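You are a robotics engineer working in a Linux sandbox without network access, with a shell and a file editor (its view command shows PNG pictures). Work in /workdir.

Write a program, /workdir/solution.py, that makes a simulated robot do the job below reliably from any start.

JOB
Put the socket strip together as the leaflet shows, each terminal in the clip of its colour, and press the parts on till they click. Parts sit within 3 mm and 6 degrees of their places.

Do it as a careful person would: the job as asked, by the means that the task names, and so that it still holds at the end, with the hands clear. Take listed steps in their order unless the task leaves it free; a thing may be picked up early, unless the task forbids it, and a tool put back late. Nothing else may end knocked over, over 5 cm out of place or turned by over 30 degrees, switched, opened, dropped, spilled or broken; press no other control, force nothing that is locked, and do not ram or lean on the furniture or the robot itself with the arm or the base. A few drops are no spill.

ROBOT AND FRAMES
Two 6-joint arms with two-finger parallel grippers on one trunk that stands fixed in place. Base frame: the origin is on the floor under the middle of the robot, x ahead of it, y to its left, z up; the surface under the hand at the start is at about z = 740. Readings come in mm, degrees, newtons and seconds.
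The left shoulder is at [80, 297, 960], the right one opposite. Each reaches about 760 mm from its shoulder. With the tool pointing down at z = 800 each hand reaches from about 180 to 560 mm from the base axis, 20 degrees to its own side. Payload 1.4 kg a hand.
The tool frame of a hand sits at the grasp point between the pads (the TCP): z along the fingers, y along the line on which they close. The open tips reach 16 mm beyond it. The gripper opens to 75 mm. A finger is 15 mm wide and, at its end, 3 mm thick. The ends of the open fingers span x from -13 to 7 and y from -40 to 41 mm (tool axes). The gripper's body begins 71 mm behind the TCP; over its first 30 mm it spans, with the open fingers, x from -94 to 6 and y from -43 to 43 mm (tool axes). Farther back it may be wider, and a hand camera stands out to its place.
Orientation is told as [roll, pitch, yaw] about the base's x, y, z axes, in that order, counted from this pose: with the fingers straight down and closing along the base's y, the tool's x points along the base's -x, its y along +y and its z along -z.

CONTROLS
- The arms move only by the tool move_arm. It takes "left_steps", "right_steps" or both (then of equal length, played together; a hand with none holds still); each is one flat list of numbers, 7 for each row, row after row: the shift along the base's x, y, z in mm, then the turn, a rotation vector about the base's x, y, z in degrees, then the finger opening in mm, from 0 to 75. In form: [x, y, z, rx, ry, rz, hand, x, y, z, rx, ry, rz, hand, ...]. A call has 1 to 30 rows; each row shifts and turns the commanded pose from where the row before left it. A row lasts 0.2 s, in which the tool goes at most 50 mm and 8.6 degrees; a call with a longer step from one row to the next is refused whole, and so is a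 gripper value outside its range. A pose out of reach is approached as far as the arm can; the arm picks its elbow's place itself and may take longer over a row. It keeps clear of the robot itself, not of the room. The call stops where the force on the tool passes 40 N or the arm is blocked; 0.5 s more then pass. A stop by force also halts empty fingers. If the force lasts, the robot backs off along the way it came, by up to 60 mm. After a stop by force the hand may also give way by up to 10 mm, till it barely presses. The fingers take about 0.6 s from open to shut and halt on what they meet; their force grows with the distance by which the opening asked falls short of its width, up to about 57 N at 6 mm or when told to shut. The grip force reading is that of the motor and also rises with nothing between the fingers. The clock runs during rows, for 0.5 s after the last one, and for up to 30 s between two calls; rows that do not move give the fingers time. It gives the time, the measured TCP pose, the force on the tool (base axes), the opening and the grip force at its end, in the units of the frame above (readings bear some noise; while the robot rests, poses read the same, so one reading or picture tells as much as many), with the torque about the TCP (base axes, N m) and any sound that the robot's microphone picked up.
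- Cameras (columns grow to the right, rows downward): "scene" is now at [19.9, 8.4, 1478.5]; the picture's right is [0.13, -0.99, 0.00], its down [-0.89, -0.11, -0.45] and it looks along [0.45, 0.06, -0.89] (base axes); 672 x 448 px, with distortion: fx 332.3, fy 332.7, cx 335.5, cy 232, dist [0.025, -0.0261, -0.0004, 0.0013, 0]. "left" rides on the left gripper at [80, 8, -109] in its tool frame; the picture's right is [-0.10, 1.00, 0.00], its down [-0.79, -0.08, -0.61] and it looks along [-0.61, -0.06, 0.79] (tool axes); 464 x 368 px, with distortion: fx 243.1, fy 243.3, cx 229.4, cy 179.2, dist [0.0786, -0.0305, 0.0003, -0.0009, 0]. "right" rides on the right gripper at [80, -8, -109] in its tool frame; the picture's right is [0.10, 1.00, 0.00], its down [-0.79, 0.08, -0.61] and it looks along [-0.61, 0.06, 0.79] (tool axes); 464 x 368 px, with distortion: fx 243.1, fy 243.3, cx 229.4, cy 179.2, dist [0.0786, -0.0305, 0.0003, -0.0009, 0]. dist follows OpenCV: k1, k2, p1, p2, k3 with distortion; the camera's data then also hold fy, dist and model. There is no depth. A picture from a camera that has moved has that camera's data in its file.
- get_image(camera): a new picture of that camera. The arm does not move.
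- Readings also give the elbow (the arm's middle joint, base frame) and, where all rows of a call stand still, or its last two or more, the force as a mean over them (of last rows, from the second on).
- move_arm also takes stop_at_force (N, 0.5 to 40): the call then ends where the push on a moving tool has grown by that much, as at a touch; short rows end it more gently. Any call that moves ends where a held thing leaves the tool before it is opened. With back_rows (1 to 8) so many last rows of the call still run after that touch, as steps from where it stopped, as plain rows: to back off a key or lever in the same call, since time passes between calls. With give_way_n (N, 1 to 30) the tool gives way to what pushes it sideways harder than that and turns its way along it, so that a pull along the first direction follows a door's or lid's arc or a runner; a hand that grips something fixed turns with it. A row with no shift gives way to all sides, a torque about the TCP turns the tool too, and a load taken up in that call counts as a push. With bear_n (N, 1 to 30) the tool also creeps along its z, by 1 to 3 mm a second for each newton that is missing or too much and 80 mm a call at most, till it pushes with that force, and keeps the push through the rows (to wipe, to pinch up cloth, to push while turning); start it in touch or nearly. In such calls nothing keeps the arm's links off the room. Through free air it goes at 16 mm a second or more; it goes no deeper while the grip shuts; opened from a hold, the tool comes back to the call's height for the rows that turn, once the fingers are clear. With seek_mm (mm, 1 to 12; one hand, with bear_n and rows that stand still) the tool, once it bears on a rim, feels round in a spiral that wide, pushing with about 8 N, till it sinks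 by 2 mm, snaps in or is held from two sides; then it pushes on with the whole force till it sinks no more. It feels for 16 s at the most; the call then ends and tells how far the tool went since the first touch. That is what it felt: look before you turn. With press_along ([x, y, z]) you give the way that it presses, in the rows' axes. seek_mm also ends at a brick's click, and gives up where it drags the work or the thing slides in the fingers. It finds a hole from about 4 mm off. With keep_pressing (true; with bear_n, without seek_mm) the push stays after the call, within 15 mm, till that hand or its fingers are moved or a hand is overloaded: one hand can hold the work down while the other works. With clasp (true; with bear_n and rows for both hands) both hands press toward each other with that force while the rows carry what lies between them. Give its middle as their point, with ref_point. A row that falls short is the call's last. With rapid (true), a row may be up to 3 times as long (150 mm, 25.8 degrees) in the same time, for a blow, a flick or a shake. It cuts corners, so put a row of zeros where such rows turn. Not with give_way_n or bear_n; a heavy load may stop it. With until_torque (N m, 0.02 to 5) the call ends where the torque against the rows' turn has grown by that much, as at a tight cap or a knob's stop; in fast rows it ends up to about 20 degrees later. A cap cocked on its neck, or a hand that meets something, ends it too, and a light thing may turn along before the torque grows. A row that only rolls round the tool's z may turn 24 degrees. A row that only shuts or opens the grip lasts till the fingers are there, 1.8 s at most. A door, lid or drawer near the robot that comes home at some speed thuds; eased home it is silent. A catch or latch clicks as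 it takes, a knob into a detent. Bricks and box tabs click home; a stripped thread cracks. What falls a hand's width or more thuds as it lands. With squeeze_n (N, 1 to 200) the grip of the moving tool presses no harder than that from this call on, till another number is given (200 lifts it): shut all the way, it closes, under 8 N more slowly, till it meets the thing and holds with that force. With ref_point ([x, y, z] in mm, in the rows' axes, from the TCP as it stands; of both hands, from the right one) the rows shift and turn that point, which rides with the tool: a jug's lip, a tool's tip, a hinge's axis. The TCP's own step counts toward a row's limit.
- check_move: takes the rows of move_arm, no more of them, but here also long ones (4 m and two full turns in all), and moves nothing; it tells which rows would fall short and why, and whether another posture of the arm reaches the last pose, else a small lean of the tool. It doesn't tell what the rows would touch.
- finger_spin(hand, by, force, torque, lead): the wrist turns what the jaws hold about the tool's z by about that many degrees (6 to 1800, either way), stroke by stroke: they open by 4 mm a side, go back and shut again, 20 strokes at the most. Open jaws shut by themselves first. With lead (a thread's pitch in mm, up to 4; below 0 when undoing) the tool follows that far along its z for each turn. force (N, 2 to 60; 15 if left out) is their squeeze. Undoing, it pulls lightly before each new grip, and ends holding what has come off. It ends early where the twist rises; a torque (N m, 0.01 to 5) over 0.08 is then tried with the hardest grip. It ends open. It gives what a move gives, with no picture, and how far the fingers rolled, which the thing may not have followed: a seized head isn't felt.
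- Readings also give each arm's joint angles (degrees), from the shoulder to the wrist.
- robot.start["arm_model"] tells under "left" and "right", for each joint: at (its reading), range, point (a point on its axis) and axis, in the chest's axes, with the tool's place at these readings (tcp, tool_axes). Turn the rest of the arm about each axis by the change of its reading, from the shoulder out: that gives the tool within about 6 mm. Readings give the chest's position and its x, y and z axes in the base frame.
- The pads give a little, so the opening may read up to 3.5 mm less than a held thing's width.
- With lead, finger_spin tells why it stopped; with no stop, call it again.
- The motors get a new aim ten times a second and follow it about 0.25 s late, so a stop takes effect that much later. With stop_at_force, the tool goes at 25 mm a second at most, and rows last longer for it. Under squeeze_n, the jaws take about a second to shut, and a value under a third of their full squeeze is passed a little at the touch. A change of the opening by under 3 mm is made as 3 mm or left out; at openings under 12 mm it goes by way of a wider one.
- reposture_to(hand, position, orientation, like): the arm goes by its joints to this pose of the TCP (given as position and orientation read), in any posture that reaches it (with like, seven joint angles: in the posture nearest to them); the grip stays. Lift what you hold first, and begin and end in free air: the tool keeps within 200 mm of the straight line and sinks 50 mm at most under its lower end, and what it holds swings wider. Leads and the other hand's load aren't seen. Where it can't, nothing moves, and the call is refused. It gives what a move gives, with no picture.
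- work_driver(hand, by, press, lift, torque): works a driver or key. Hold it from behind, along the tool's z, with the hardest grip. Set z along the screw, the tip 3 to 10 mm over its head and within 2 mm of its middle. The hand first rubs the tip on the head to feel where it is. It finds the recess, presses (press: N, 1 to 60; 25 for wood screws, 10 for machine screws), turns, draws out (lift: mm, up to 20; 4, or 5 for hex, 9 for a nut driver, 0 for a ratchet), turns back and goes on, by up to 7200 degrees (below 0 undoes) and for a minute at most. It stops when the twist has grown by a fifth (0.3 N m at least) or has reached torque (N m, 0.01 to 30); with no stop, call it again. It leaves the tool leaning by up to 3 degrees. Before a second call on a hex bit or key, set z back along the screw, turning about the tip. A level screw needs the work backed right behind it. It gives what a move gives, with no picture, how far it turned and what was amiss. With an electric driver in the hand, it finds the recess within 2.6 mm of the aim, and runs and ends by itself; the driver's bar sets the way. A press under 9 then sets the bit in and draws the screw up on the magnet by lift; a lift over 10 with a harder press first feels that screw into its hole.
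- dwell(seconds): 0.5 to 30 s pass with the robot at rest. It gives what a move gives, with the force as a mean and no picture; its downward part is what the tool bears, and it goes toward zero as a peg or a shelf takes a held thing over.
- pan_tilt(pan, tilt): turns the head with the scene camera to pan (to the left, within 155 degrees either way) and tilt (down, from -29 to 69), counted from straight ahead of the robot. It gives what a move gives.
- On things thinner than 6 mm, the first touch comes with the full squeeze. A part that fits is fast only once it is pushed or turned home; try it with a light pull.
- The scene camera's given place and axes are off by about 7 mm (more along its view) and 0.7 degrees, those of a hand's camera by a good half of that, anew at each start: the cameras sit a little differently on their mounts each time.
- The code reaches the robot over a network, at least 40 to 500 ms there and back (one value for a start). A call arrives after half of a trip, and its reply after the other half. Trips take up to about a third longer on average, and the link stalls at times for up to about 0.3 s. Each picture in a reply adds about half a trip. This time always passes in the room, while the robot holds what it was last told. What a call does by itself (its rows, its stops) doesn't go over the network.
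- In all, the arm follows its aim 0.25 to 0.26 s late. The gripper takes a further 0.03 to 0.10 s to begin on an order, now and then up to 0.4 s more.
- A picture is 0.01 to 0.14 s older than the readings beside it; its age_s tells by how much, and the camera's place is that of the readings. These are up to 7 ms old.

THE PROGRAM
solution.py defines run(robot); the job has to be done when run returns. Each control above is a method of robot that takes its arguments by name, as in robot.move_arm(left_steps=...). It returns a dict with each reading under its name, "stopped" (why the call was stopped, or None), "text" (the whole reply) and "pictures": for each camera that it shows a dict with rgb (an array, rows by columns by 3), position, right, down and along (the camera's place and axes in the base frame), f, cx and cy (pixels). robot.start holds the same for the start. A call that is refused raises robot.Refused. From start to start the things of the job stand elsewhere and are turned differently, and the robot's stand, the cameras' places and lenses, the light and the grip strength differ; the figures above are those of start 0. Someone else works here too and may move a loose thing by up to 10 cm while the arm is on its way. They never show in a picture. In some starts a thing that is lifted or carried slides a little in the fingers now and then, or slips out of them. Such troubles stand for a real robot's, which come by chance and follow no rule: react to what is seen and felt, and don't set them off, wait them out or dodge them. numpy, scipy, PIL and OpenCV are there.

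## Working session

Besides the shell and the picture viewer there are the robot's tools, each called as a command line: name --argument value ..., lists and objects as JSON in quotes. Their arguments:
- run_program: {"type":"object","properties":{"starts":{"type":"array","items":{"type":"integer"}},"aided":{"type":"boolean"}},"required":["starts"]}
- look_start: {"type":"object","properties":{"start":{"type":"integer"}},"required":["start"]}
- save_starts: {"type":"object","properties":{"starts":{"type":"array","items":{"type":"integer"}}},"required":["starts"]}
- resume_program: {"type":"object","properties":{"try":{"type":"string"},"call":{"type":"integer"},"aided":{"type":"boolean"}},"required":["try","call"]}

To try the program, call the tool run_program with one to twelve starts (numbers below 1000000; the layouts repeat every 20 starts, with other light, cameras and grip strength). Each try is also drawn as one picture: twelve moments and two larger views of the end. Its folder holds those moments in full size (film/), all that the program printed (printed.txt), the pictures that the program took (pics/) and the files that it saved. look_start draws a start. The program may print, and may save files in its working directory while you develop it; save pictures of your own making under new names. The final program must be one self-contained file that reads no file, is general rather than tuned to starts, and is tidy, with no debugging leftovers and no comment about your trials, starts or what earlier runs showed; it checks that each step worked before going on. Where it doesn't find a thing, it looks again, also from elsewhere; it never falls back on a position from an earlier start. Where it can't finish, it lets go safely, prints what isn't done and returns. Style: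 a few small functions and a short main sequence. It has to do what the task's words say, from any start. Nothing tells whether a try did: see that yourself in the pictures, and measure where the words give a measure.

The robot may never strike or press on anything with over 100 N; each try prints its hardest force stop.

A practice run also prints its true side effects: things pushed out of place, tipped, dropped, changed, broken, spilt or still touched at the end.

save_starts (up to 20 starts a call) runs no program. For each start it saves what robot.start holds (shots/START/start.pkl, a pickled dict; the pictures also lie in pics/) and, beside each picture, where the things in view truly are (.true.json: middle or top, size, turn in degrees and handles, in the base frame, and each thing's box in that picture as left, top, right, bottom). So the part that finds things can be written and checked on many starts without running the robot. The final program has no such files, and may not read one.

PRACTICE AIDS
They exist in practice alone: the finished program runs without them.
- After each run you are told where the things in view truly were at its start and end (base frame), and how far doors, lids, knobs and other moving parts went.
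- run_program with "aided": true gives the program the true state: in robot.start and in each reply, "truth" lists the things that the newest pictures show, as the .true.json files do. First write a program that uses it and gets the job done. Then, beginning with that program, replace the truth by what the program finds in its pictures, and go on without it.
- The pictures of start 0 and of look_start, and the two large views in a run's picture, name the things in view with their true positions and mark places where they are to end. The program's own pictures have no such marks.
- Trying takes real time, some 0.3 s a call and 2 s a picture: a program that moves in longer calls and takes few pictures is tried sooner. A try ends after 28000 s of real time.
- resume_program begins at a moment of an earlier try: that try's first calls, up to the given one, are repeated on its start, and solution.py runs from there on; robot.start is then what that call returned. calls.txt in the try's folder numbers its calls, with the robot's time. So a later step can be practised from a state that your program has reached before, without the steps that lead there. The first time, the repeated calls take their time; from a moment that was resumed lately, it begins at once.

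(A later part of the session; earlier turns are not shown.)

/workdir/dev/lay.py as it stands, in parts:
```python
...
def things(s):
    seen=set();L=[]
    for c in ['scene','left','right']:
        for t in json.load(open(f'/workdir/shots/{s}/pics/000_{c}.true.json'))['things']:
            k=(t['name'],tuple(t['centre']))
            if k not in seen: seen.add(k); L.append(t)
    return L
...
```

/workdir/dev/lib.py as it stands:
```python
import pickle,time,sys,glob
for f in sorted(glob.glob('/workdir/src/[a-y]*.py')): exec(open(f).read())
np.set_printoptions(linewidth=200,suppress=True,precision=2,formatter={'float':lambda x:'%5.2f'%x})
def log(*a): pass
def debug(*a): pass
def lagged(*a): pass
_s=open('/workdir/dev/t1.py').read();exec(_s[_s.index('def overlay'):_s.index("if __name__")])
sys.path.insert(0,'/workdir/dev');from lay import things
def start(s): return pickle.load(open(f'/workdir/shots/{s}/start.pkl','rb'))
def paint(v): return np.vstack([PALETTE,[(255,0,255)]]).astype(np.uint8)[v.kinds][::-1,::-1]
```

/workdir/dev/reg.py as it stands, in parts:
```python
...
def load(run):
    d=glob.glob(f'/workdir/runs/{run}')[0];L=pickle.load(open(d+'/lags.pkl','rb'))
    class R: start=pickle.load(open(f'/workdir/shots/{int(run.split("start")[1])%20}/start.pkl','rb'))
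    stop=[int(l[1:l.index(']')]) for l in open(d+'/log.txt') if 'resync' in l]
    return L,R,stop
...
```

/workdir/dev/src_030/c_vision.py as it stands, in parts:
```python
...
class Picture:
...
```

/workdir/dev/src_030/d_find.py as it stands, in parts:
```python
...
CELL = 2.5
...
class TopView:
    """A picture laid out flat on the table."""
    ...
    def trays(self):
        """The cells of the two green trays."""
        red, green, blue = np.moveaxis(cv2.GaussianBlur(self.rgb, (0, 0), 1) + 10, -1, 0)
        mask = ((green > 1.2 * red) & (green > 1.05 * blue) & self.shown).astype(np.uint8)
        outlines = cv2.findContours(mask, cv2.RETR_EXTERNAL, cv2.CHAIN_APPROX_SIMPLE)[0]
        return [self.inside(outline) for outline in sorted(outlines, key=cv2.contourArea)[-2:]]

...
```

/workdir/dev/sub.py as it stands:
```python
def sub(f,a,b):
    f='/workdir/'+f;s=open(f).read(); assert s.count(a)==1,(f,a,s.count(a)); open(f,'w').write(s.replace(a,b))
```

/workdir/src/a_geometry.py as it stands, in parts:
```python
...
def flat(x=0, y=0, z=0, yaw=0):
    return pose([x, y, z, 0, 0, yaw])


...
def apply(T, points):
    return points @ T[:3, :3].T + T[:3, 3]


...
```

save_starts --starts '[700000,700001,700002,700003,700004,700005,700006,700007,700008,700009,700010,700011,700012,700013,700014,700015,700016,700017,700018,700019]'

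```text
shots/700000: start.pkl, pics/000_scene.true.json, pics/000_right.true.json, pics/000_left.true.json
shots/700001: start.pkl, pics/000_scene.true.json, pics/000_right.true.json, pics/000_left.true.json
shots/700002: start.pkl, pics/000_scene.true.json, pics/000_right.true.json, pics/000_left.true.json
shots/700003: start.pkl, pics/000_scene.true.json, pics/000_right.true.json, pics/000_left.true.json
shots/700004: start.pkl, pics/000_scene.true.json, pics/000_right.true.json, pics/000_left.true.json
shots/700005: start.pkl, pics/000_scene.true.json, pics/000_right.true.json, pics/000_left.true.json
shots/700006: start.pkl, pics/000_scene.true.json, pics/000_right.true.json, pics/000_left.true.json
shots/700007: start.pkl, pics/000_scene.true.json, pics/000_right.true.json, pics/000_left.true.json
shots/700008: start.pkl, pics/000_scene.true.json, pics/000_right.true.json, pics/000_left.true.json
shots/700009: start.pkl, pics/000_scene.true.json, pics/000_right.true.json, pics/000_left.true.json
shots/700010: start.pkl, pics/000_scene.true.json, pics/000_right.true.json, pics/000_left.true.json
shots/700011: start.pkl, pics/000_scene.true.json, pics/000_right.true.json, pics/000_left.true.json
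shots/700012: start.pkl, pics/000_scene.true.json, pics/000_right.true.json, pics/000_left.true.json
shots/700013: start.pkl, pics/000_scene.true.json, pics/000_right.true.json, pics/000_left.true.json
shots/700014: start.pkl, pics/000_scene.true.json, pics/000_right.true.json, pics/000_left.true.json
shots/700015: start.pkl, pics/000_scene.true.json, pics/000_right.true.json, pics/000_left.true.json
shots/700016: start.pkl, pics/000_scene.true.json, pics/000_right.true.json, pics/000_left.true.json
shots/700017: start.pkl, pics/000_scene.true.json, pics/000_right.true.json, pics/000_left.true.json
shots/700018: start.pkl, pics/000_scene.true.json, pics/000_right.true.json, pics/000_left.true.json
shots/700019: start.pkl, pics/000_scene.true.json, pics/000_right.true.json, pics/000_left.true.json
```

```bash
cd /workdir && cat dev/lay.py; cat dev/sc.py | head -40; cat dev/dbg.py | head -80; ls runs | tail -50 | tr '\n' ' '
```

```text
import json,numpy as np,pickle
def things(s):
    seen=set();L=[]
    for c in ['scene','left','right']:
        for t in json.load(open(f'/workdir/shots/{s}/pics/000_{c}.true.json'))['things']:
            k=(t['name'],tuple(t['centre']))
            if k not in seen: seen.add(k); L.append(t)
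    return L
if __name__=='__main__':
  for s in range(20):
    L=things(s); st=pickle.load(open(f'/workdir/shots/{s}/start.pkl','rb'))
    d=lambda t,y: int(np.hypot(t['centre'][0]-60,t['centre'][1]-y))
    g=lambda n:[t for t in L if n in t['name'] and 'tray' not in t['name']]
    h=g('housing')[0]
    tr=[t for t in L if 'tray' in t['name'] and 'green' in t['name']]
    print(s,'H',[int(x) for x in h['centre'][:2]],int(h['yaw']),'L/R',d(h,300),d(h,-300),'| car',[(d(t,300),int(t['yaw']),t['tilt']) for t in g('carrier')],'grom',[(d(t,300),int(t['yaw'])) for t in g('grommet')],'term',[int(t['yaw']) for t in g('terminal')],'| mod',[(d(t,-300),int(t['yaw'])) for t in g('module')],'rock',[int(t['yaw']) for t in g('rocker')],'cov',[(d(t,-300),int(t['yaw']),t['tilt']) for t in g('cover')], st['left_position'],st['right_position'],st['head pan, tilt'])
# sc.py run : per part, outcomes of landings (true z below lead-in = in)
import sys,subprocess,re,glob
LI={'terminal':4.5,'grommet':22,'carrier':6,'socket':16,'switch':16,'rocker':6,'cover':14.5}
for d in sorted(glob.glob(f'/workdir/runs/{sys.argv[1]}*')):
    d=d.split('/')[-1];print('##',d);line=''
    for l in subprocess.run(['python','/workdir/dev/ld.py',d],capture_output=True,text=True).stdout.split('\n'):
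        if '===' in l:
            print(line);w=l.split();line=w[0]+' '+w[3][:7]+':';k=[x for x in LI if x in l];k=k[0] if k else None
        elif 'T[' in l and 'HOME' not in l:
            t=[float(x) for x in re.search(r'T\[(.*?)\]',l).group(1).split()];a=re.search(r'\((.*?)\)',l).group(1).split(', ')
            line+=f' {a[0]}'+(f'in{t[2]:.0f}' if t[2]<LI[k]-1.9 else f'X({t[0]:.0f},{t[1]:.0f},{t[2]:.0f})')+(f'm{a[3]}' if float(a[3])>2.5 else '')
    print(line)
# ---- development aids
import pickle, sys, traceback
np.set_printoptions(linewidth=200, suppress=True, precision=2)
class Rec:
    def __init__(s, robot):
        s.r = robot; s.start = robot.start; s.Refused = robot.Refused; s.n = 0; s.log = []; s.t = 0
    def __getattr__(s, name):
        if name.startswith('__'): raise AttributeError(name)
        def call(**kw):
            o = getattr(s.r, name)(**kw); s.n += 1; s.t = o.get('time', s.t)
            s.log.append((s.n, name, kw, {k: v for k, v in o.items() if k != 'pictures'}))
            return o
        return call
REC = [None]; LOG = []; SHOTS = []
def log(*a):
    LOG.append(f'[{REC[0].n if REC[0] else 0}] ' + ' '.join(f'{x:.2f}' if isinstance(x, float) else str(x) for x in a))
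def debug(picture, shapes, poses, ground, name, x, scores, expected):
    log('   fit', len(SHOTS), name, x, 'score', scores, expected.round())
    SHOTS.append((REC[0].n, name, picture.data, picture.mask, [s.boxes for s in shapes], poses, ground))
LAGS = []
def lagged(arm, aims, before, touch, links):
    LAGS.append(dict(n=REC[0].n, side=arm.side, moved=aims[-1] != aims[0], way=arm.way, lag=arm.aim - arm.motors, before=before, q=arm.motors, touch=touch, rows=len(aims), err=arm.links - links, held=arm.held and arm.held.kind.name))
class _P(pickle.Pickler):
    def persistent_id(s, o):
        if isinstance(o, Rec): return 'robot'
        if isinstance(o, type) and globals().get(o.__name__) is o: return 'class ' + o.__name__
        if isinstance(o, Shape):
            for k, v in globals().items():
                if v is o: return 'class ' + k
            for i, v in enumerate([HOUSING] + LEAFLET):
                if v.shape is o: return 'shape %d' % i
        if isinstance(o, Kind): return 'kind %d' % ([HOUSING] + LEAFLET).index(o)
    def reducer_override(s, o):
        if not isinstance(o, type) and globals().get(type(o).__name__) is type(o) and hasattr(o, '__dict__'):
            return object.__new__, (type(o),), o.__dict__
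        return NotImplemented
class _U(pickle.Unpickler):
    def persistent_load(s, p):
        if p == 'robot': return REC[0]
        if p[0] == 'c': return globals()[p[6:]]
        k = ([HOUSING] + LEAFLET)[int(p.split()[1])]
        return k if p[0] == 'k' else k.shape
def checkpoint(name, state):
    with open(f'ck_{name}_{REC[0].n}.pkl', 'wb') as f: _P(f).dump(state)
    log('checkpoint', name)
def restore(blob):
    import io, base64, zlib
    return _U(io.BytesIO(zlib.decompress(base64.b64decode(blob)))).load()
def show(a, tag=''):
    r = a.reply
    log(tag, 'pose', a.pose()[:3, 3], angles_of(a.pose()), 'lag', a.aim - a.motors, 'F', r[a.side + '_wrist_force'], 'w', a.width(), r['stopped'] or '', [l for l in r['text'].split('\n') if 'sound' in l or 'click' in l or 'reach' in l] or '')
def harness(main):
    def run(robot):
        REC[0] = Rec(robot); LOG.clear(); SHOTS.clear(); LAGS.clear()
        try: main(REC[0])
        except Exception: traceback.print_exc(file=sys.stdout)
        open('log.txt', 'w').write('\n'.join(LOG) + '\n')
        pickle.dump(LAGS, open('lags.pkl', 'wb')); pickle.dump(SHOTS, open('fits.pkl', 'wb')); pickle.dump(REC[0].log, open('calls.pkl', 'wb'))
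    return run
def truth(robot, name):
    return [flat(*t['centre'][:2], t['foot_top_z'][0], t['yaw']) for t in robot.start['truth'] if name in t['name'] and 'tray' not in t['name']]
016_start5 017_start5 018_start14 018_start5 019_start5 020_start5 021_start14 021_start5 022_start14 022_start5 023_start14 023_start5 024_start1 024_start7 025_start3 025_start4 026_start3 027_start3 028_start4 028_start6 029_start11 029_start12 029_start18 029_start2 029_start8 029_start9 030_start10 030_start13 030_start15 030_start16 030_start17 030_start19 030_start20 030_start21 030_start25 030_start29 030_start31 030_start34 031_start22 031_start23 031_start24 031_start26 031_start27 031_start28 031_start32 031_start33 031_start36 031_start37 031_start38 031_start51 
```

```bash
cd /workdir && cat > dev/tc.py <<'EOF'
# colours of table and trays in many scene pictures
exec(open('/workdir/dev/lib.py').read())
import json,os
ims=[]
for s in sorted(map(int,os.listdir('/workdir/shots'))):
    st=start(s);p=Picture(st['pictures']['scene']);v=TopView(p,p.pose,(450,60),(300,700));TH=things(s)
    tr=[t for t in TH if 'tray' in t['name']]
    g=[t for t in tr if 'terminal tray' in t['name'] or 'module tray' in t['name']]
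    if s==0: print(tr)
    m=np.zeros(v.shown.shape,bool)
    for t in g: m|=(abs(apply(inv(flat(*t['centre'][:2],744,t['yaw'])),v.points)[...,:2])<np.array(t['size'][:2])/2-15).all(2)
    med=np.median(v.rgb[v.shown],0);c=np.median(v.rgb[m&v.shown],0)
    b=(c+10)/(med+10)
    print(s,'med',med.round(),'tray',c.round(),'raw g/r %.2f g/b %.2f'%((c[1]+10)/(c[0]+10),(c[1]+10)/(c[2]+10)),'bal %.2f %.2f'%(b[1]/b[0],b[1]/b[2]),[t['name'] for t in tr if t not in g])
    ims.append(cv2.resize(st['pictures']['scene']['rgb'],None,fx=.4,fy=.4,interpolation=cv2.INTER_AREA))
cv2.imwrite('/workdir/pics/m0.png',np.vstack([np.hstack(ims[i:i+5]) for i in range(20,40,5)])[...,::-1])
EOF
python dev/tc.py
```

```text
[{'name': 'green module tray', 'centre': [391.0, -167.0, 746.0], 'size': [260.0, 300.0, 13.0], 'yaw': -93.0, 'tilt': 0, 'foot_top_z': [740.0, 753.0], 'box': [366, 185, 484, 306]}, {'name': 'green terminal tray', 'centre': [395.0, 410.0, 746.0], 'size': [260.0, 300.0, 13.0], 'yaw': -80.0, 'tilt': 0, 'foot_top_z': [740.0, 753.0], 'box': [132, 164, 252, 270]}]
0 med [82.00 80.00 76.00] tray [55.00 68.00 58.00] raw g/r 1.19 g/b 1.14 bal 1.22 1.08 []
1 med [97.00 92.00 83.00] tray [57.00 63.00 54.00] raw g/r 1.08 g/b 1.13 bal 1.15 1.03 []
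2 med [77.00 73.00 68.00] tray [54.00 63.00 53.00] raw g/r 1.15 g/b 1.15 bal 1.19 1.07 []
3 med [88.00 82.00 76.00] tray [55.00 63.00 55.00] raw g/r 1.12 g/b 1.13 bal 1.19 1.06 []
4 med [91.00 86.00 80.00] tray [61.00 72.00 61.00] raw g/r 1.15 g/b 1.15 bal 1.21 1.08 []
5 med [82.00 77.00 76.00] tray [55.00 65.00 58.00] raw g/r 1.15 g/b 1.10 bal 1.20 1.08 []
6 med [79.00 78.00 71.00] tray [54.00 67.00 55.00] raw g/r 1.21 g/b 1.19 bal 1.23 1.10 []
7 med [91.00 95.00 88.00] tray [66.00 82.00 70.00] raw g/r 1.22 g/b 1.16 bal 1.17 1.08 []
8 med [77.00 73.00 67.00] tray [51.00 58.00 49.00] raw g/r 1.12 g/b 1.15 bal 1.17 1.07 []
9 med [91.00 86.00 79.00] tray [74.00 88.00 73.00] raw g/r 1.17 g/b 1.17 bal 1.23 1.09 []
10 med [96.00 89.00 83.00] tray [62.00 72.00 62.00] raw g/r 1.14 g/b 1.14 bal 1.22 1.07 []
11 med [86.00 83.00 76.00] tray [84.00 108.00 93.00] raw g/r 1.26 g/b 1.14 bal 1.30 1.06 []
12 med [85.00 79.00 74.00] tray [58.00 70.00 59.00] raw g/r 1.17 g/b 1.16 bal 1.24 1.08 []
13 med [94.00 91.00 86.00] tray [67.00 83.00 71.00] raw g/r 1.20 g/b 1.15 bal 1.23 1.09 []
14 med [89.00 89.00 86.00] tray [61.00 77.00 68.00] raw g/r 1.23 g/b 1.12 bal 1.22 1.08 []
15 med [86.00 81.00 76.00] tray [66.00 78.00 68.00] raw g/r 1.16 g/b 1.14 bal 1.23 1.08 []
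16 med [92.00 87.00 79.00] tray [76.00 88.00 74.00] raw g/r 1.15 g/b 1.18 bal 1.20 1.08 []
17 med [95.00 90.00 83.00] tray [66.00 78.00 66.00] raw g/r 1.15 g/b 1.16 bal 1.21 1.08 []
18 med [95.00 91.00 84.00] tray [69.00 86.00 72.00] raw g/r 1.22 g/b 1.17 bal 1.27 1.09 []
19 med [106.00 100.00 92.00] tray [63.00 70.00 63.00] raw g/r 1.09 g/b 1.10 bal 1.15 1.02 []
700000 med [88.00 86.00 82.00] tray [65.00 81.00 70.00] raw g/r 1.22 g/b 1.14 bal 1.25 1.09 []
700001 med [92.00 89.00 83.00] tray [57.00 66.00 57.00] raw g/r 1.14 g/b 1.13 bal 1.18 1.07 []
700002 med [80.00 77.00 72.00] tray [52.00 62.00 53.00] raw g/r 1.16 g/b 1.15 bal 1.20 1.08 []
700003 med [87.00 85.00 81.00] tray [56.00 68.00 60.00] raw g/r 1.18 g/b 1.12 bal 1.20 1.07 []
700004 med [80.00 75.00 68.00] tray [53.00 62.00 51.00] raw g/r 1.14 g/b 1.18 bal 1.21 1.08 []
700005 med [73.00 77.00 78.00] tray [49.00 64.00 59.00] raw g/r 1.26 g/b 1.07 bal 1.19 1.08 []
700006 med [82.00 78.00 73.00] tray [53.00 60.00 52.00] raw g/r 1.11 g/b 1.12 bal 1.16 1.06 []
700007 med [88.00 86.00 80.00] tray [63.00 74.00 62.00] raw g/r 1.16 g/b 1.17 bal 1.18 1.10 []
700008 med [89.00 83.00 78.00] tray [66.00 80.00 68.00] raw g/r 1.18 g/b 1.16 bal 1.26 1.09 []
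700009 med [79.00 73.00 65.00] tray [63.00 75.00 61.00] raw g/r 1.16 g/b 1.19 bal 1.23 1.08 []
700010 med [110.00 106.00 101.00] tray [71.00 87.00 75.00] raw g/r 1.20 g/b 1.14 bal 1.23 1.09 []
700011 med [91.00 88.00 84.00] tray [86.00 113.00 102.00] raw g/r 1.27 g/b 1.09 bal 1.31 1.04 []
700012 med [103.00 98.00 90.00] tray [67.00 81.00 69.00] raw g/r 1.17 g/b 1.16 bal 1.23 1.08 []
700013 med [83.00 85.00 83.00] tray [61.00 79.00 70.00] raw g/r 1.25 g/b 1.11 bal 1.23 1.08 []
700014 med [83.00 81.00 76.00] tray [53.00 62.00 52.00] raw g/r 1.13 g/b 1.15 bal 1.16 1.10 []
700015 med [87.00 82.00 77.00] tray [64.00 75.00 65.00] raw g/r 1.14 g/b 1.13 bal 1.20 1.07 []
700016 med [88.00 85.00 78.00] tray [59.00 71.00 60.00] raw g/r 1.18 g/b 1.16 bal 1.22 1.08 []
700017 med [87.00 83.00 75.00] tray [58.00 67.00 55.00] raw g/r 1.14 g/b 1.18 bal 1.18 1.08 []
700018 med [84.00 79.00 72.00] tray [65.00 77.00 64.00] raw g/r 1.17 g/b 1.17 bal 1.23 1.08 []
700019 med [76.00 75.00 73.00] tray [57.00 72.00 63.00] raw g/r 1.21 g/b 1.12 bal 1.21 1.09 []
```

```bash
cd /workdir && cat > dev/sp.py <<'EOF'
# survey pictures of earlier runs
import json,os
from PIL import Image
def load_pic(f):
    d=json.load(open(f[:-4]+'.json'));d=d.get('camera',d) if isinstance(d.get('camera'),dict) else d
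    d=dict(d);d['rgb']=np.array(Image.open(f).convert('RGB'));return Picture(d)
def surveys(pattern='0[23]*'):
    for d in sorted(glob.glob('/workdir/runs/'+pattern)):
        fs=sorted(glob.glob(d+'/pics/*_scene.png'))[1:]
        if fs and os.path.exists(d+'/calls.pkl'): yield d.split('/')[-1],fs
EOF
cat runs/031_start32/pics/005_scene.json | head -c 900; python - <<'EOF'
import pickle
c=pickle.load(open('/workdir/runs/031_start32/calls.pkl','rb'))
for n,name,kw,o in c[:6]: print(n,name,list(o.keys()))
print(c[3][3].get('truth'))
EOF
```

```text
{"position": [24.6, 6.1, 1482.6], "right": [0.0859, -0.9963, 0.0], "down": [-0.862, -0.0744, -0.5014], "along": [0.4996, 0.0431, -0.8652], "f": 314.9, "cx": 335.5, "cy": 232.0, "fy": 315.2, "dist": [0.025, -0.0261, -0.0004, 0.0013, 0], "model": "radial", "age_s": 0.043}1 move_arm ['stopped', 'text', 'time', 'left_position', 'left_orientation', 'left_wrist_force', 'left_mean force', 'left_wrist_torque', 'left_gripper_width', 'left_finger_force', 'left_joint angles', 'left_elbow', 'right_position', 'right_orientation', 'right_wrist_force', 'right_mean force', 'right_wrist_torque', 'right_gripper_width', 'right_finger_force', 'right_joint angles', 'right_elbow', "left joints allow a turn about the tool's z of", 'chest position', 'chest axes', 'head pan, tilt', 'truth']
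2 move_arm ['stopped', 'text', 'time', 'left_position', 'left_orientation', 'left_wrist_force', 'left_mean force', 'left_wrist_torque', 'left_gripper_width', 'left_finger_force', 'left_joint angles', 'left_elbow', 'right_position', 'right_orientation', 'right_wrist_force', 'right_mean force', 'right_wrist_torque', 'right_gripper_width', 'right_finger_force', 'right_joint angles', 'right_elbow', "right joints allow a turn about the tool's z of", 'chest position', 'chest axes', 'head pan, tilt', 'truth']
3 pan_tilt ['stopped', 'text', 'time', 'left_position', 'left_orientation', 'left_wrist_force', 'left_wrist_torque', 'left_gripper_width', 'left_finger_force', 'left_joint angles', 'left_elbow', 'right_position', 'right_orientation', 'right_wrist_force', 'right_wrist_torque', 'right_gripper_width', 'right_finger_force', 'right_joint angles', 'right_elbow', 'chest position', 'chest axes', 'head pan, tilt', 'truth']
4 get_image ['stopped', 'text', 'taken', 'truth']
5 pan_tilt ['stopped', 'text', 'time', 'left_position', 'left_orientation', 'left_wrist_force', 'left_wrist_torque', 'left_gripper_width', 'left_finger_force', 'left_joint angles', 'left_elbow', 'right_position', 'right_orientation', 'right_wrist_force', 'right_wrist_torque', 'right_gripper_width', 'right_finger_force', 'right_joint angles', 'right_elbow', 'chest position', 'chest axes', 'head pan, tilt', 'truth']
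6 get_image ['stopped', 'text', 'taken', 'truth']
[{'name': 'socket housing', 'centre': [471.0, 168.0, 759.0], 'size': [190.0, 59.0, 38.0], 'yaw': -122.0, 'tilt': 0, 'foot_top_z': [740.0, 778.0]}, {'name': 'cable grommet', 'centre': [457.0, 508.0, 756.0], 'size': [12.0, 26.0, 24.0], 'yaw': -99.0, 'tilt': 0, 'foot_top_z': [744.0, 768.0]}, {'name': 'cable grommet', 'centre': [443.0, 419.0, 756.0], 'size': [12.0, 26.0, 24.0], 'yaw': -99.0, 'tilt': 0, 'foot_top_z': [744.0, 768.0]}, {'name': 'brown terminal', 'centre': [370.0, 405.0, 752.0], 'size': [18.0, 28.0, 17.0], 'yaw': -99.0, 'tilt': 0, 'foot_top_z': [744.0, 761.0]}, {'name': 'green terminal', 'centre': [391.0, 543.0, 752.0], 'size': [18.0, 28.0, 17.0], 'yaw': -99.0, 'tilt': 0, 'foot_top_z': [744.0, 761.0]}, {'name': 'blue terminal', 'centre': [381.0, 474.0, 752.0], 'size': [18.0, 28.0, 17.0], 'yaw': -99.0, 'tilt': 0, 'foot_top_z': [744.0, 761.0]}, {'name': 'carrier frame', 'centre': [554.0, 448.0, 751.0], 'size': [190.0, 59.0, 14.0], 'yaw': -99.0, 'tilt': 0, 'foot_top_z': [744.0, 758.0]}, {'name': 'socket module', 'centre': [476.0, -28.0, 759.0], 'size': [48.0, 48.0, 30.0], 'yaw': -100.0, 'tilt': 0, 'foot_top_z': [744.0, 774.0]}, {'name': 'socket module', 'centre': [447.0, -185.0, 759.0], 'size': [48.0, 48.0, 30.0], 'yaw': -100.0, 'tilt': 0, 'foot_top_z': [744.0, 774.0]}, {'name': 'switch module', 'centre': [461.0, -107.0, 757.0], 'size': [48.0, 48.0, 27.0], 'yaw': -100.0, 'tilt': 0, 'foot_top_z': [744.0, 771.0]}, {'name': 'switch rocker', 'centre': [390.0, -53.0, 750.0], 'size': [23.0, 47.0, 12.0], 'yaw': -100.0, 'tilt': 0, 'foot_top_z': [744.0, 756.0]}, {'name': 'switch rocker', 'centre': [375.0, -131.0, 750.0], 'size': [23.0, 47.0, 12.0], 'yaw': -100.0, 'tilt': 0, 'foot_top_z': [744.0, 756.0]}, {'name': 'cover frame',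 'centre': [555.0, -124.0, 750.0], 'size': [190.0, 59.0, 12.0], 'yaw': -100.0, 'tilt': 0, 'foot_top_z': [744.0, 756.0]}, {'name': 'green terminal tray', 'centre': [479.0, 459.0, 746.0], 'size': [260.0, 300.0, 13.0], 'yaw': -99.0, 'tilt': 0, 'foot_top_z': [740.0, 753.0]}, {'name': 'spray rose', 'centre': [640.0, -455.0, 754.0], 'size': [41.0, 41.0, 20.0], 'yaw': -90.0, 'tilt': 0, 'foot_top_z': [744.0, 764.0]}, {'name': 'swirl ring', 'centre': [640.0, -530.0, 754.0], 'size': [34.0, 34.0, 21.0], 'yaw': -90.0, 'tilt': 0, 'foot_top_z': [744.0, 765.0]}]
```

```bash
cd /workdir && cat > dev/tc.py <<'EOF'
exec(open('/workdir/dev/lib.py').read());exec(open('/workdir/dev/sp.py').read())
ims=[]
for name,fs in surveys('0[23][0189]_*'):
    s=int(name.split('start')[1]);TH=things(s%20)
    p=load_pic(fs[0]);v=TopView(p,p.pose,(450,60),(300,700))
    out=[];med=np.median(v.rgb[v.shown],0)
    for t in TH:
        if 'terminal tray' in t['name'] or 'module tray' in t['name']:
            m=(abs(apply(inv(flat(*t['centre'][:2],744,t['yaw'])),v.points)[...,:2])<np.array(t['size'][:2])/2-35).all(2)
            c=np.median(v.rgb[m&v.shown],0);b=(c+10)/(med+10)
            out.append('%s raw %.2f %.2f bal %.2f %.2f'%(c.round(),(c[1]+10)/(c[0]+10),(c[1]+10)/(c[2]+10),b[1]/b[0],b[1]/b[2]))
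    print(name,med.round(),*out,[int(t.sum()*CELL**2/100) for t in v.trays()])
    b=cv2.GaussianBlur(v.rgb,(0,0),1)+10;b/=med+10
    g=np.log(b[...,1]/b[...,0])
    ims.append(np.hstack([v.rgb[::-1,::-1],np.clip(g*800,0,255)[::-1,::-1,None].repeat(3,2)]).astype(np.uint8))
cv2.imwrite('/workdir/pics/m0.png',cv2.resize(np.vstack([np.hstack(ims[i:i+2]) for i in range(len(ims)-12,len(ims),2)])[...,::-1],None,fx=.6,fy=.6,interpolation=cv2.INTER_AREA))
EOF
python dev/tc.py
```

```text
028_start4 [101.00 95.00 89.00] [103.00 123.00 114.00] raw 1.18 1.08 bal 1.25 1.01 [65.00 78.00 65.00] raw 1.17 1.17 bal 1.24 1.10 [812, 800]
028_start6 [77.00 75.00 68.00] [50.00 61.00 48.00] raw 1.19 1.21 bal 1.23 1.12 [69.00 90.00 78.00] raw 1.26 1.14 bal 1.30 1.05 [790, 771]
029_start11 [88.00 84.00 77.00] [89.00 110.00 98.00] raw 1.22 1.12 bal 1.27 1.04 [759, 776]
029_start12 [88.00 82.00 76.00] [89.00 107.00 97.00] raw 1.18 1.09 bal 1.26 1.02 [56.00 68.00 57.00] raw 1.17 1.17 bal 1.25 1.10 [802, 792]
029_start18 [94.00 90.00 83.00] [97.00 121.00 108.00] raw 1.23 1.12 bal 1.28 1.05 [64.00 77.00 65.00] raw 1.19 1.17 bal 1.24 1.10 [760, 778]
029_start2 [89.00 86.00 80.00] [57.00 67.00 55.00] raw 1.14 1.19 bal 1.17 1.11 [84.00 107.00 95.00] raw 1.24 1.12 bal 1.27 1.04 [826, 807]
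029_start8 [80.00 76.00 70.00] [51.00 62.00 50.00] raw 1.17 1.19 bal 1.23 1.11 [73.00 89.00 80.00] raw 1.20 1.10 bal 1.25 1.03 [774, 787]
029_start9 [76.00 71.00 66.00] [81.00 104.00 90.00] raw 1.25 1.14 bal 1.33 1.07 [53.00 62.00 52.00] raw 1.14 1.17 bal 1.22 1.10 [739, 770]
030_start10 [84.00 78.00 73.00] [55.00 64.00 54.00] raw 1.14 1.17 bal 1.22 1.09 [86.00 104.00 95.00] raw 1.18 1.09 bal 1.26 1.02 [772, 793]
030_start13 [92.00 89.00 84.00] [60.00 72.00 61.00] raw 1.17 1.15 bal 1.21 1.10 [94.00 117.00 107.00] raw 1.22 1.09 bal 1.26 1.03 [784, 821]
030_start15 [94.00 87.00 82.00] [90.00 111.00 100.00] raw 1.20 1.10 bal 1.29 1.05 [60.00 71.00 60.00] raw 1.15 1.16 bal 1.23 1.11 [764, 781]
030_start16 [87.00 83.00 75.00] [87.00 103.00 92.00] raw 1.17 1.11 bal 1.22 1.02 [57.00 65.00 53.00] raw 1.12 1.19 bal 1.17 1.09 [785, 776]
030_start17 [99.00 94.00 87.00] [92.00 110.00 102.00] raw 1.18 1.08 bal 1.24 1.00 [64.00 75.00 63.00] raw 1.15 1.17 bal 1.20 1.09 [778, 779]
030_start19 [102.00 96.00 88.00] [65.00 77.00 64.00] raw 1.16 1.18 bal 1.23 1.09 [108.00 132.00 120.00] raw 1.20 1.09 bal 1.27 1.00 [827, 846]
030_start20 [88.00 84.00 75.00] [58.00 70.00 56.00] raw 1.18 1.21 bal 1.23 1.10 [90.00 113.00 100.00] raw 1.23 1.12 bal 1.28 1.02 [815, 831]
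030_start21 [67.00 61.00 56.00] [45.00 52.00 42.00] raw 1.12 1.19 bal 1.21 1.10 [73.00 88.00 77.00] raw 1.18 1.12 bal 1.27 1.04 [756, 755]
030_start25 [96.00 94.00 87.00] [63.00 77.00 63.00] raw 1.18 1.19 bal 1.21 1.11 [88.00 111.00 100.00] raw 1.24 1.09 bal 1.26 1.02 [779, 770]
030_start29 [76.00 74.00 68.00] [80.00 104.00 91.00] raw 1.27 1.13 bal 1.31 1.06 [53.00 65.00 54.00] raw 1.18 1.17 bal 1.22 1.09 [809, 800]
030_start31 [112.00 106.00 99.00] [113.00 140.00 126.00] raw 1.22 1.11 bal 1.29 1.04 [796, 786]
030_start34 [79.00 79.00 73.00] [76.00 96.00 85.00] raw 1.23 1.11 bal 1.24 1.03 [53.00 64.00 53.00] raw 1.18 1.17 bal 1.19 1.09 [804, 807]
031_start22 [93.00 91.00 86.00] [61.00 71.00 58.00] raw 1.14 1.18 bal 1.16 1.12 [83.00 107.00 97.00] raw 1.26 1.09 bal 1.28 1.04 [804, 821]
031_start23 [88.00 81.00 74.00] [58.00 67.00 54.00] raw 1.13 1.20 bal 1.22 1.11 [81.00 97.00 85.00] raw 1.18 1.13 bal 1.27 1.04 [753, 763]
031_start24 [78.00 76.00 72.00] [81.00 104.00 94.00] raw 1.25 1.10 bal 1.28 1.04 [49.00 62.00 52.00] raw 1.21 1.15 bal 1.24 1.10 [810, 806]
031_start26 [83.00 79.00 76.00] [53.00 63.00 54.00] raw 1.16 1.15 bal 1.22 1.12 [76.00 96.00 87.00] raw 1.24 1.09 bal 1.30 1.06 [802, 800]
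031_start27 [72.00 69.00 64.00] [72.00 96.00 84.00] raw 1.29 1.12 bal 1.34 1.06 [45.00 56.00 47.00] raw 1.20 1.17 bal 1.24 1.10 [790, 792]
031_start28 [97.00 96.00 93.00] [61.00 77.00 66.00] raw 1.21 1.13 bal 1.22 1.11 [89.00 113.00 106.00] raw 1.24 1.06 bal 1.25 1.03 [819, 851]
031_start32 [90.00 75.00 67.00] [91.00 98.00 87.00] raw 1.08 1.12 bal 1.26 1.01 [59.00 62.00 49.00] raw 1.05 1.21 bal 1.23 1.10 [7, 16]
031_start33 [80.00 78.00 73.00] [50.00 64.00 54.00] raw 1.23 1.16 bal 1.25 1.09 [85.00 108.00 100.00] raw 1.24 1.08 bal 1.26 1.02 [819, 820]
031_start36 [85.00 82.00 75.00] [79.00 95.00 86.00] raw 1.18 1.09 bal 1.22 1.00 [56.00 65.00 53.00] raw 1.13 1.19 bal 1.17 1.10 [798, 811]
031_start37 [91.00 89.00 84.00] [83.00 105.00 96.00] raw 1.24 1.09 bal 1.26 1.03 [59.00 71.00 60.00] raw 1.19 1.16 bal 1.21 1.10 [799, 804]
031_start38 [105.00 99.00 91.00] [103.00 131.00 115.00] raw 1.25 1.13 bal 1.32 1.05 [67.00 82.00 67.00] raw 1.20 1.19 bal 1.26 1.10 [757, 780]
031_start51 [102.00 98.00 92.00] [99.00 123.00 112.00] raw 1.23 1.10 bal 1.27 1.03 [769, 780]
```

View /workdir/pics/m0.png

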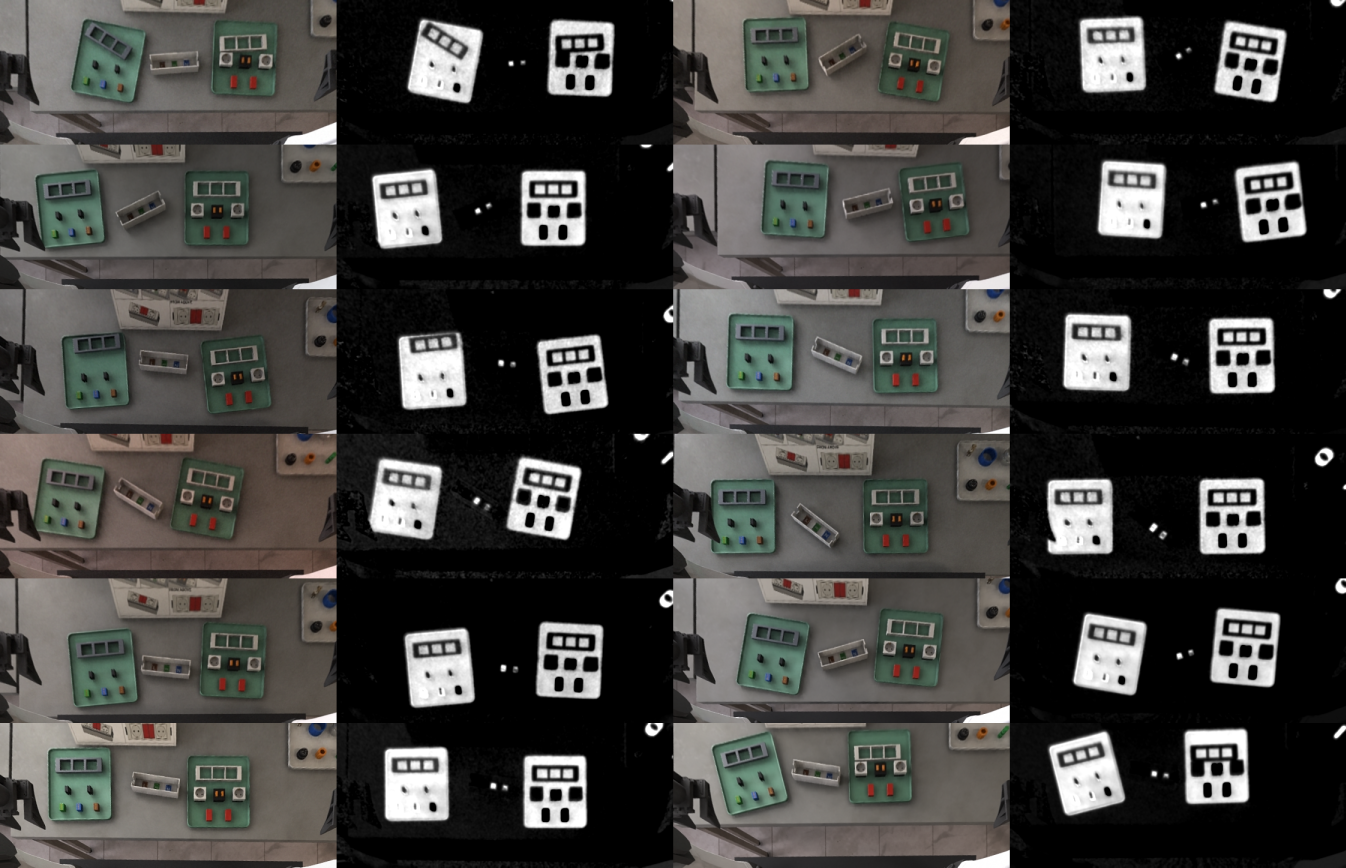

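```bash
cd /workdir && python - <<'EOF'
exec(open('dev/sub.py').read())
sub('src/d_find.py','''        """The cells of the two green trays."""
        red, green, blue = np.moveaxis(cv2.GaussianBlur(self.rgb, (0, 0), 1) + 10, -1, 0)
        mask = ((green > 1.2 * red) & (green > 1.05 * blue) & self.shown).astype(np.uint8)
''','''        """The cells of the two green trays; the grey table shows the colour of the light."""
        rgb = cv2.GaussianBlur(self.rgb, (0, 0), 1) + 10
        red, green, blue = np.moveaxis(rgb / np.median(rgb[self.shown], 0), -1, 0)
        mask = ((green > 1.2 * red) & (green > blue) & self.shown).astype(np.uint8)
''')
EOF
python dev/tc.py | awk '{print $1,$(NF-1),$NF}' | tr '\n' ' '; grep -v "fit [0-9]\|STAGE\|survey" runs/031_start51/log.txt | grep "===\|MISHAP\|served" | head -40; grep survey runs/031_start51/log.txt | tail -5;  ls runs/031_start51/pics | grep scene.png
```

```text
028_start4 [823, 842] 028_start6 [805, 785] 029_start11 [772, 793] 029_start12 [820, 834] 029_start18 [777, 794] 029_start2 [815, 837] 029_start8 [797, 810] 029_start9 [805, 801] 030_start10 [803, 822] 030_start13 [801, 833] 030_start15 [794, 812] 030_start16 [801, 805] 030_start17 [799, 800] 030_start19 [848, 878] 030_start20 [831, 853] 030_start21 [791, 813] 030_start25 [790, 780] 030_start29 [822, 813] 030_start31 [809, 818] 030_start34 [808, 810] 031_start22 [809, 828] 031_start23 [787, 800] 031_start24 [817, 819] 031_start26 [825, 821] 031_start27 [803, 809] 031_start28 [822, 853] 031_start32 [814, 823] 031_start33 [824, 829] 031_start36 [811, 825] 031_start37 [806, 812] 031_start38 [777, 792] 031_start51 [783, 793] [4] served 4 4
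[4] === fit brown terminal left 4.04 [  0. -15. -75.] [  0. -15. -96.]
[54] === fit green terminal left 4.35 [  0. -15. -75.] [  0.   -15.   -99.74]
[84] === fit blue terminal left 5.13 [  0. -15. -75.] [  0.   -15.   -99.25]
[113] === fit grommet left 3.44 [ -0. -15.  15.] [ -0.   -15.    -7.86]
[188] === fit grommet left 4.82 [ -0. -20.  15.] [  0.   -20.   -11.54]
[221] served 4 4
[221] === move carrier left 8.00 [606.03 455.79] [427.5 170. ] [  0. -35.  12.]
[244] === fit carrier left 5.43 [  0. -15. -90.] [   0.    -15.   -100.12]
[327] served 1 4
[327] === move housing left 6.63 [544.27 142.91] [450.  147.5] [  0.   -20.   -98.28]
[340] === move socket left 9.24 [539.99 -19.13] [532.5  80. ] [  0. -35.  -0.]
[364] === fit socket left 6.63 [  0. -20. -90.] [  0. -20. -90.]
[404] === fit socket right 9.20 [  0. -25.  90.] [ -0.   -25.    90.03]
[437] served 4 4
[437] MISHAP switch no arm can bring it to its place
[441] served 4 4
[441] MISHAP switch no arm can bring it to its place
[443] served 4 4
[443] MISHAP switch no arm can bring it to its place
[445] served 4 4
[445] MISHAP switch no arm can bring it to its place
[447] served 4 4
[447] MISHAP switch no arm can bring it to its place
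[449] served 4 4
[449] MISHAP switch no arm can bring it to its place
[451] served 4 4
[451] MISHAP switch no arm can bring it to its place
[453] served 4 4
[453] MISHAP switch no arm can bring it to its place
[455] served 4 4
[455] MISHAP switch no arm can bring it to its place
[457] served 4 4
[457] MISHAP switch no arm can bring it to its place
[457] survey housing 0.60 [461.24 144.44 740.  ] -90.00
[457] survey cover 0.85 [616.49 -90.7  744.  ] -90.00
[457] survey rocker 0.98 [463.96 -64.28 744.  ] -90.00
[457] survey rocker 0.97 [ 466.43 -143.07  744.  ] -90.00
[457] survey switch 0.92 [ 543.37 -102.14  744.  ] -90.00
000_scene.png
005_scene.png
493_scene.png
495_scene.png
497_scene.png
499_scene.png
501_scene.png
503_scene.png
505_scene.png
507_scene.png
509_scene.png
```

View /workdir/runs/031_start51/pics/493_scene.png

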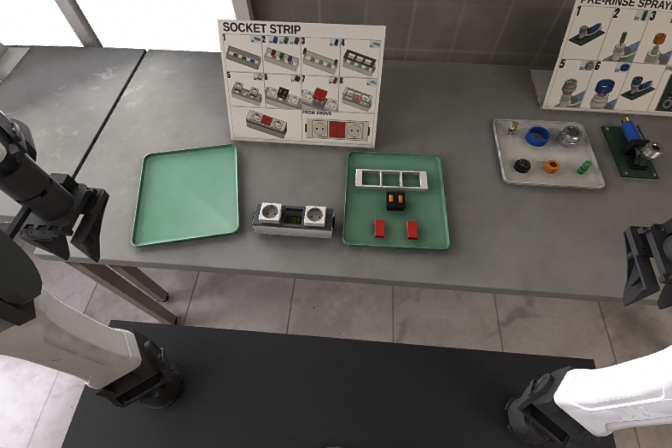

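```bash
cd /workdir && ls runs/031_start51/*.pkl; cat dev/build.sh; python - <<'EOF'
exec(open('dev/lib.py').read())
for s in range(20):
    st=start(s);m=st['arm_model']
    print(s,st['chest position'],np.array(m['left']['point'][0])+st['chest position'],[ (t['centre'][:2],t['yaw']) for t in things(s) if 'housing' in t['name'] or 'l tray' in t['name'] or 'e tray' in t['name']])
EOF
```

```text
runs/031_start51/calls.pkl
runs/031_start51/ck_0_0.pkl
runs/031_start51/ck_0_4.pkl
runs/031_start51/ck_1_54.pkl
runs/031_start51/ck_2_84.pkl
runs/031_start51/ck_3_113.pkl
runs/031_start51/ck_4_188.pkl
runs/031_start51/ck_5_221.pkl
runs/031_start51/ck_6_327.pkl
runs/031_start51/ck_7_404.pkl
runs/031_start51/ck_8_437.pkl
runs/031_start51/fits.pkl
runs/031_start51/lags.pkl
#!/bin/bash
cd /workdir; cat src/[a-y]_*.py dev/dbg.py > solution.py
if [ -n "$2" ]; then python -c "
import zlib,base64,sys
print('BLOB =',base64.b64encode(zlib.compress(open('$2','rb').read())))" >> solution.py; fi
cat dev/$1 >> solution.py; python -c "import solution"
0 [-0.1, -0.1, 959.9] [59.90 299.90 919.00] [([400.0, 121.0], -65.0), ([391.0, -167.0], -93.0), ([395.0, 410.0], -80.0)]
1 [0.1, 0.1, 959.8] [60.10 300.10 918.90] [([427.0, 192.0], -81.0), ([443.0, -102.0], -84.0), ([439.0, 463.0], -81.0)]
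2 [-0.1, 0.0, 960.1] [59.90 300.00 919.20] [([464.0, 19.0], -86.0), ([490.0, -269.0], -93.0), ([480.0, 290.0], -101.0)]
3 [0.1, 0.0, 960.1] [60.10 300.00 919.20] [([503.0, 50.0], -59.0), ([485.0, -247.0], -99.0), ([510.0, 327.0], -88.0)]
4 [0.0, -0.1, 960.0] [60.00 299.90 919.10] [([459.0, 174.0], -64.0), ([475.0, 469.0], -84.0), ([475.0, -132.0], -90.0)]
5 [0.0, -0.1, 960.0] [60.00 299.90 919.10] [([431.0, -7.0], -76.0), ([432.0, -288.0], -76.0), ([448.0, 331.0], -89.0)]
6 [0.1, 0.1, 959.8] [60.10 300.10 918.90] [([475.0, -51.0], -76.0), ([490.0, -325.0], -84.0), ([503.0, 244.0], -94.0)]
7 [0.1, 0.0, 960.0] [60.10 300.00 919.10] [([437.0, 85.0], -95.0), ([405.0, 367.0], -85.0), ([399.0, -211.0], -83.0)]
8 [-0.1, -0.2, 960.0] [59.90 299.80 919.10] [([462.0, 78.0], -112.0), ([475.0, -198.0], -88.0), ([478.0, 387.0], -91.0)]
9 [-0.1, -0.0, 960.2] [59.90 300.00 919.30] [([441.0, 126.0], -91.0), ([356.0, 385.0], -88.0), ([381.0, -148.0], -92.0)]
10 [0.1, -0.1, 960.0] [60.10 299.90 919.10] [([432.0, 169.0], -79.0), ([400.0, -145.0], -93.0), ([411.0, 438.0], -88.0)]
11 [0.0, 0.1, 960.1] [60.00 300.10 919.20] [([528.0, 155.0], -99.0), ([538.0, 438.0], -76.0)]
12 [-0.0, 0.0, 960.0] [60.00 300.00 919.10] [([471.0, 168.0], -122.0), ([479.0, 459.0], -99.0), ([481.0, -110.0], -100.0)]
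13 [-0.0, -0.2, 959.9] [60.00 299.80 919.00] [([366.0, 173.0], -127.0), ([413.0, -148.0], -89.0), ([409.0, 472.0], -89.0)]
14 [-0.2, -0.0, 960.0] [59.80 300.00 919.10] [([360.0, 55.0], -93.0), ([412.0, 333.0], -89.0), ([379.0, -195.0], -92.0)]
15 [0.3, 0.0, 960.1] [60.30 300.00 919.20] [([472.0, 41.0], -61.0), ([479.0, 345.0], -88.0), ([482.0, -227.0], -87.0)]
16 [0.0, -0.0, 960.1] [60.00 300.00 919.20] [([372.0, 61.0], -96.0), ([376.0, 321.0], -85.0), ([404.0, -212.0], -93.0)]
17 [0.0, -0.1, 960.0] [60.00 299.90 919.10] [([412.0, 53.0], -74.0), ([424.0, 342.0], -100.0), ([449.0, -215.0], -95.0)]
18 [0.1, 0.1, 960.0] [60.10 300.10 919.10] [([493.0, 108.0], -98.0), ([500.0, 427.0], -89.0), ([476.0, -153.0], -89.0)]
19 [0.0, -0.1, 960.1] [60.00 299.90 919.20] [([436.0, 167.0], -114.0), ([427.0, -140.0], -96.0), ([423.0, 475.0], -93.0)]
```

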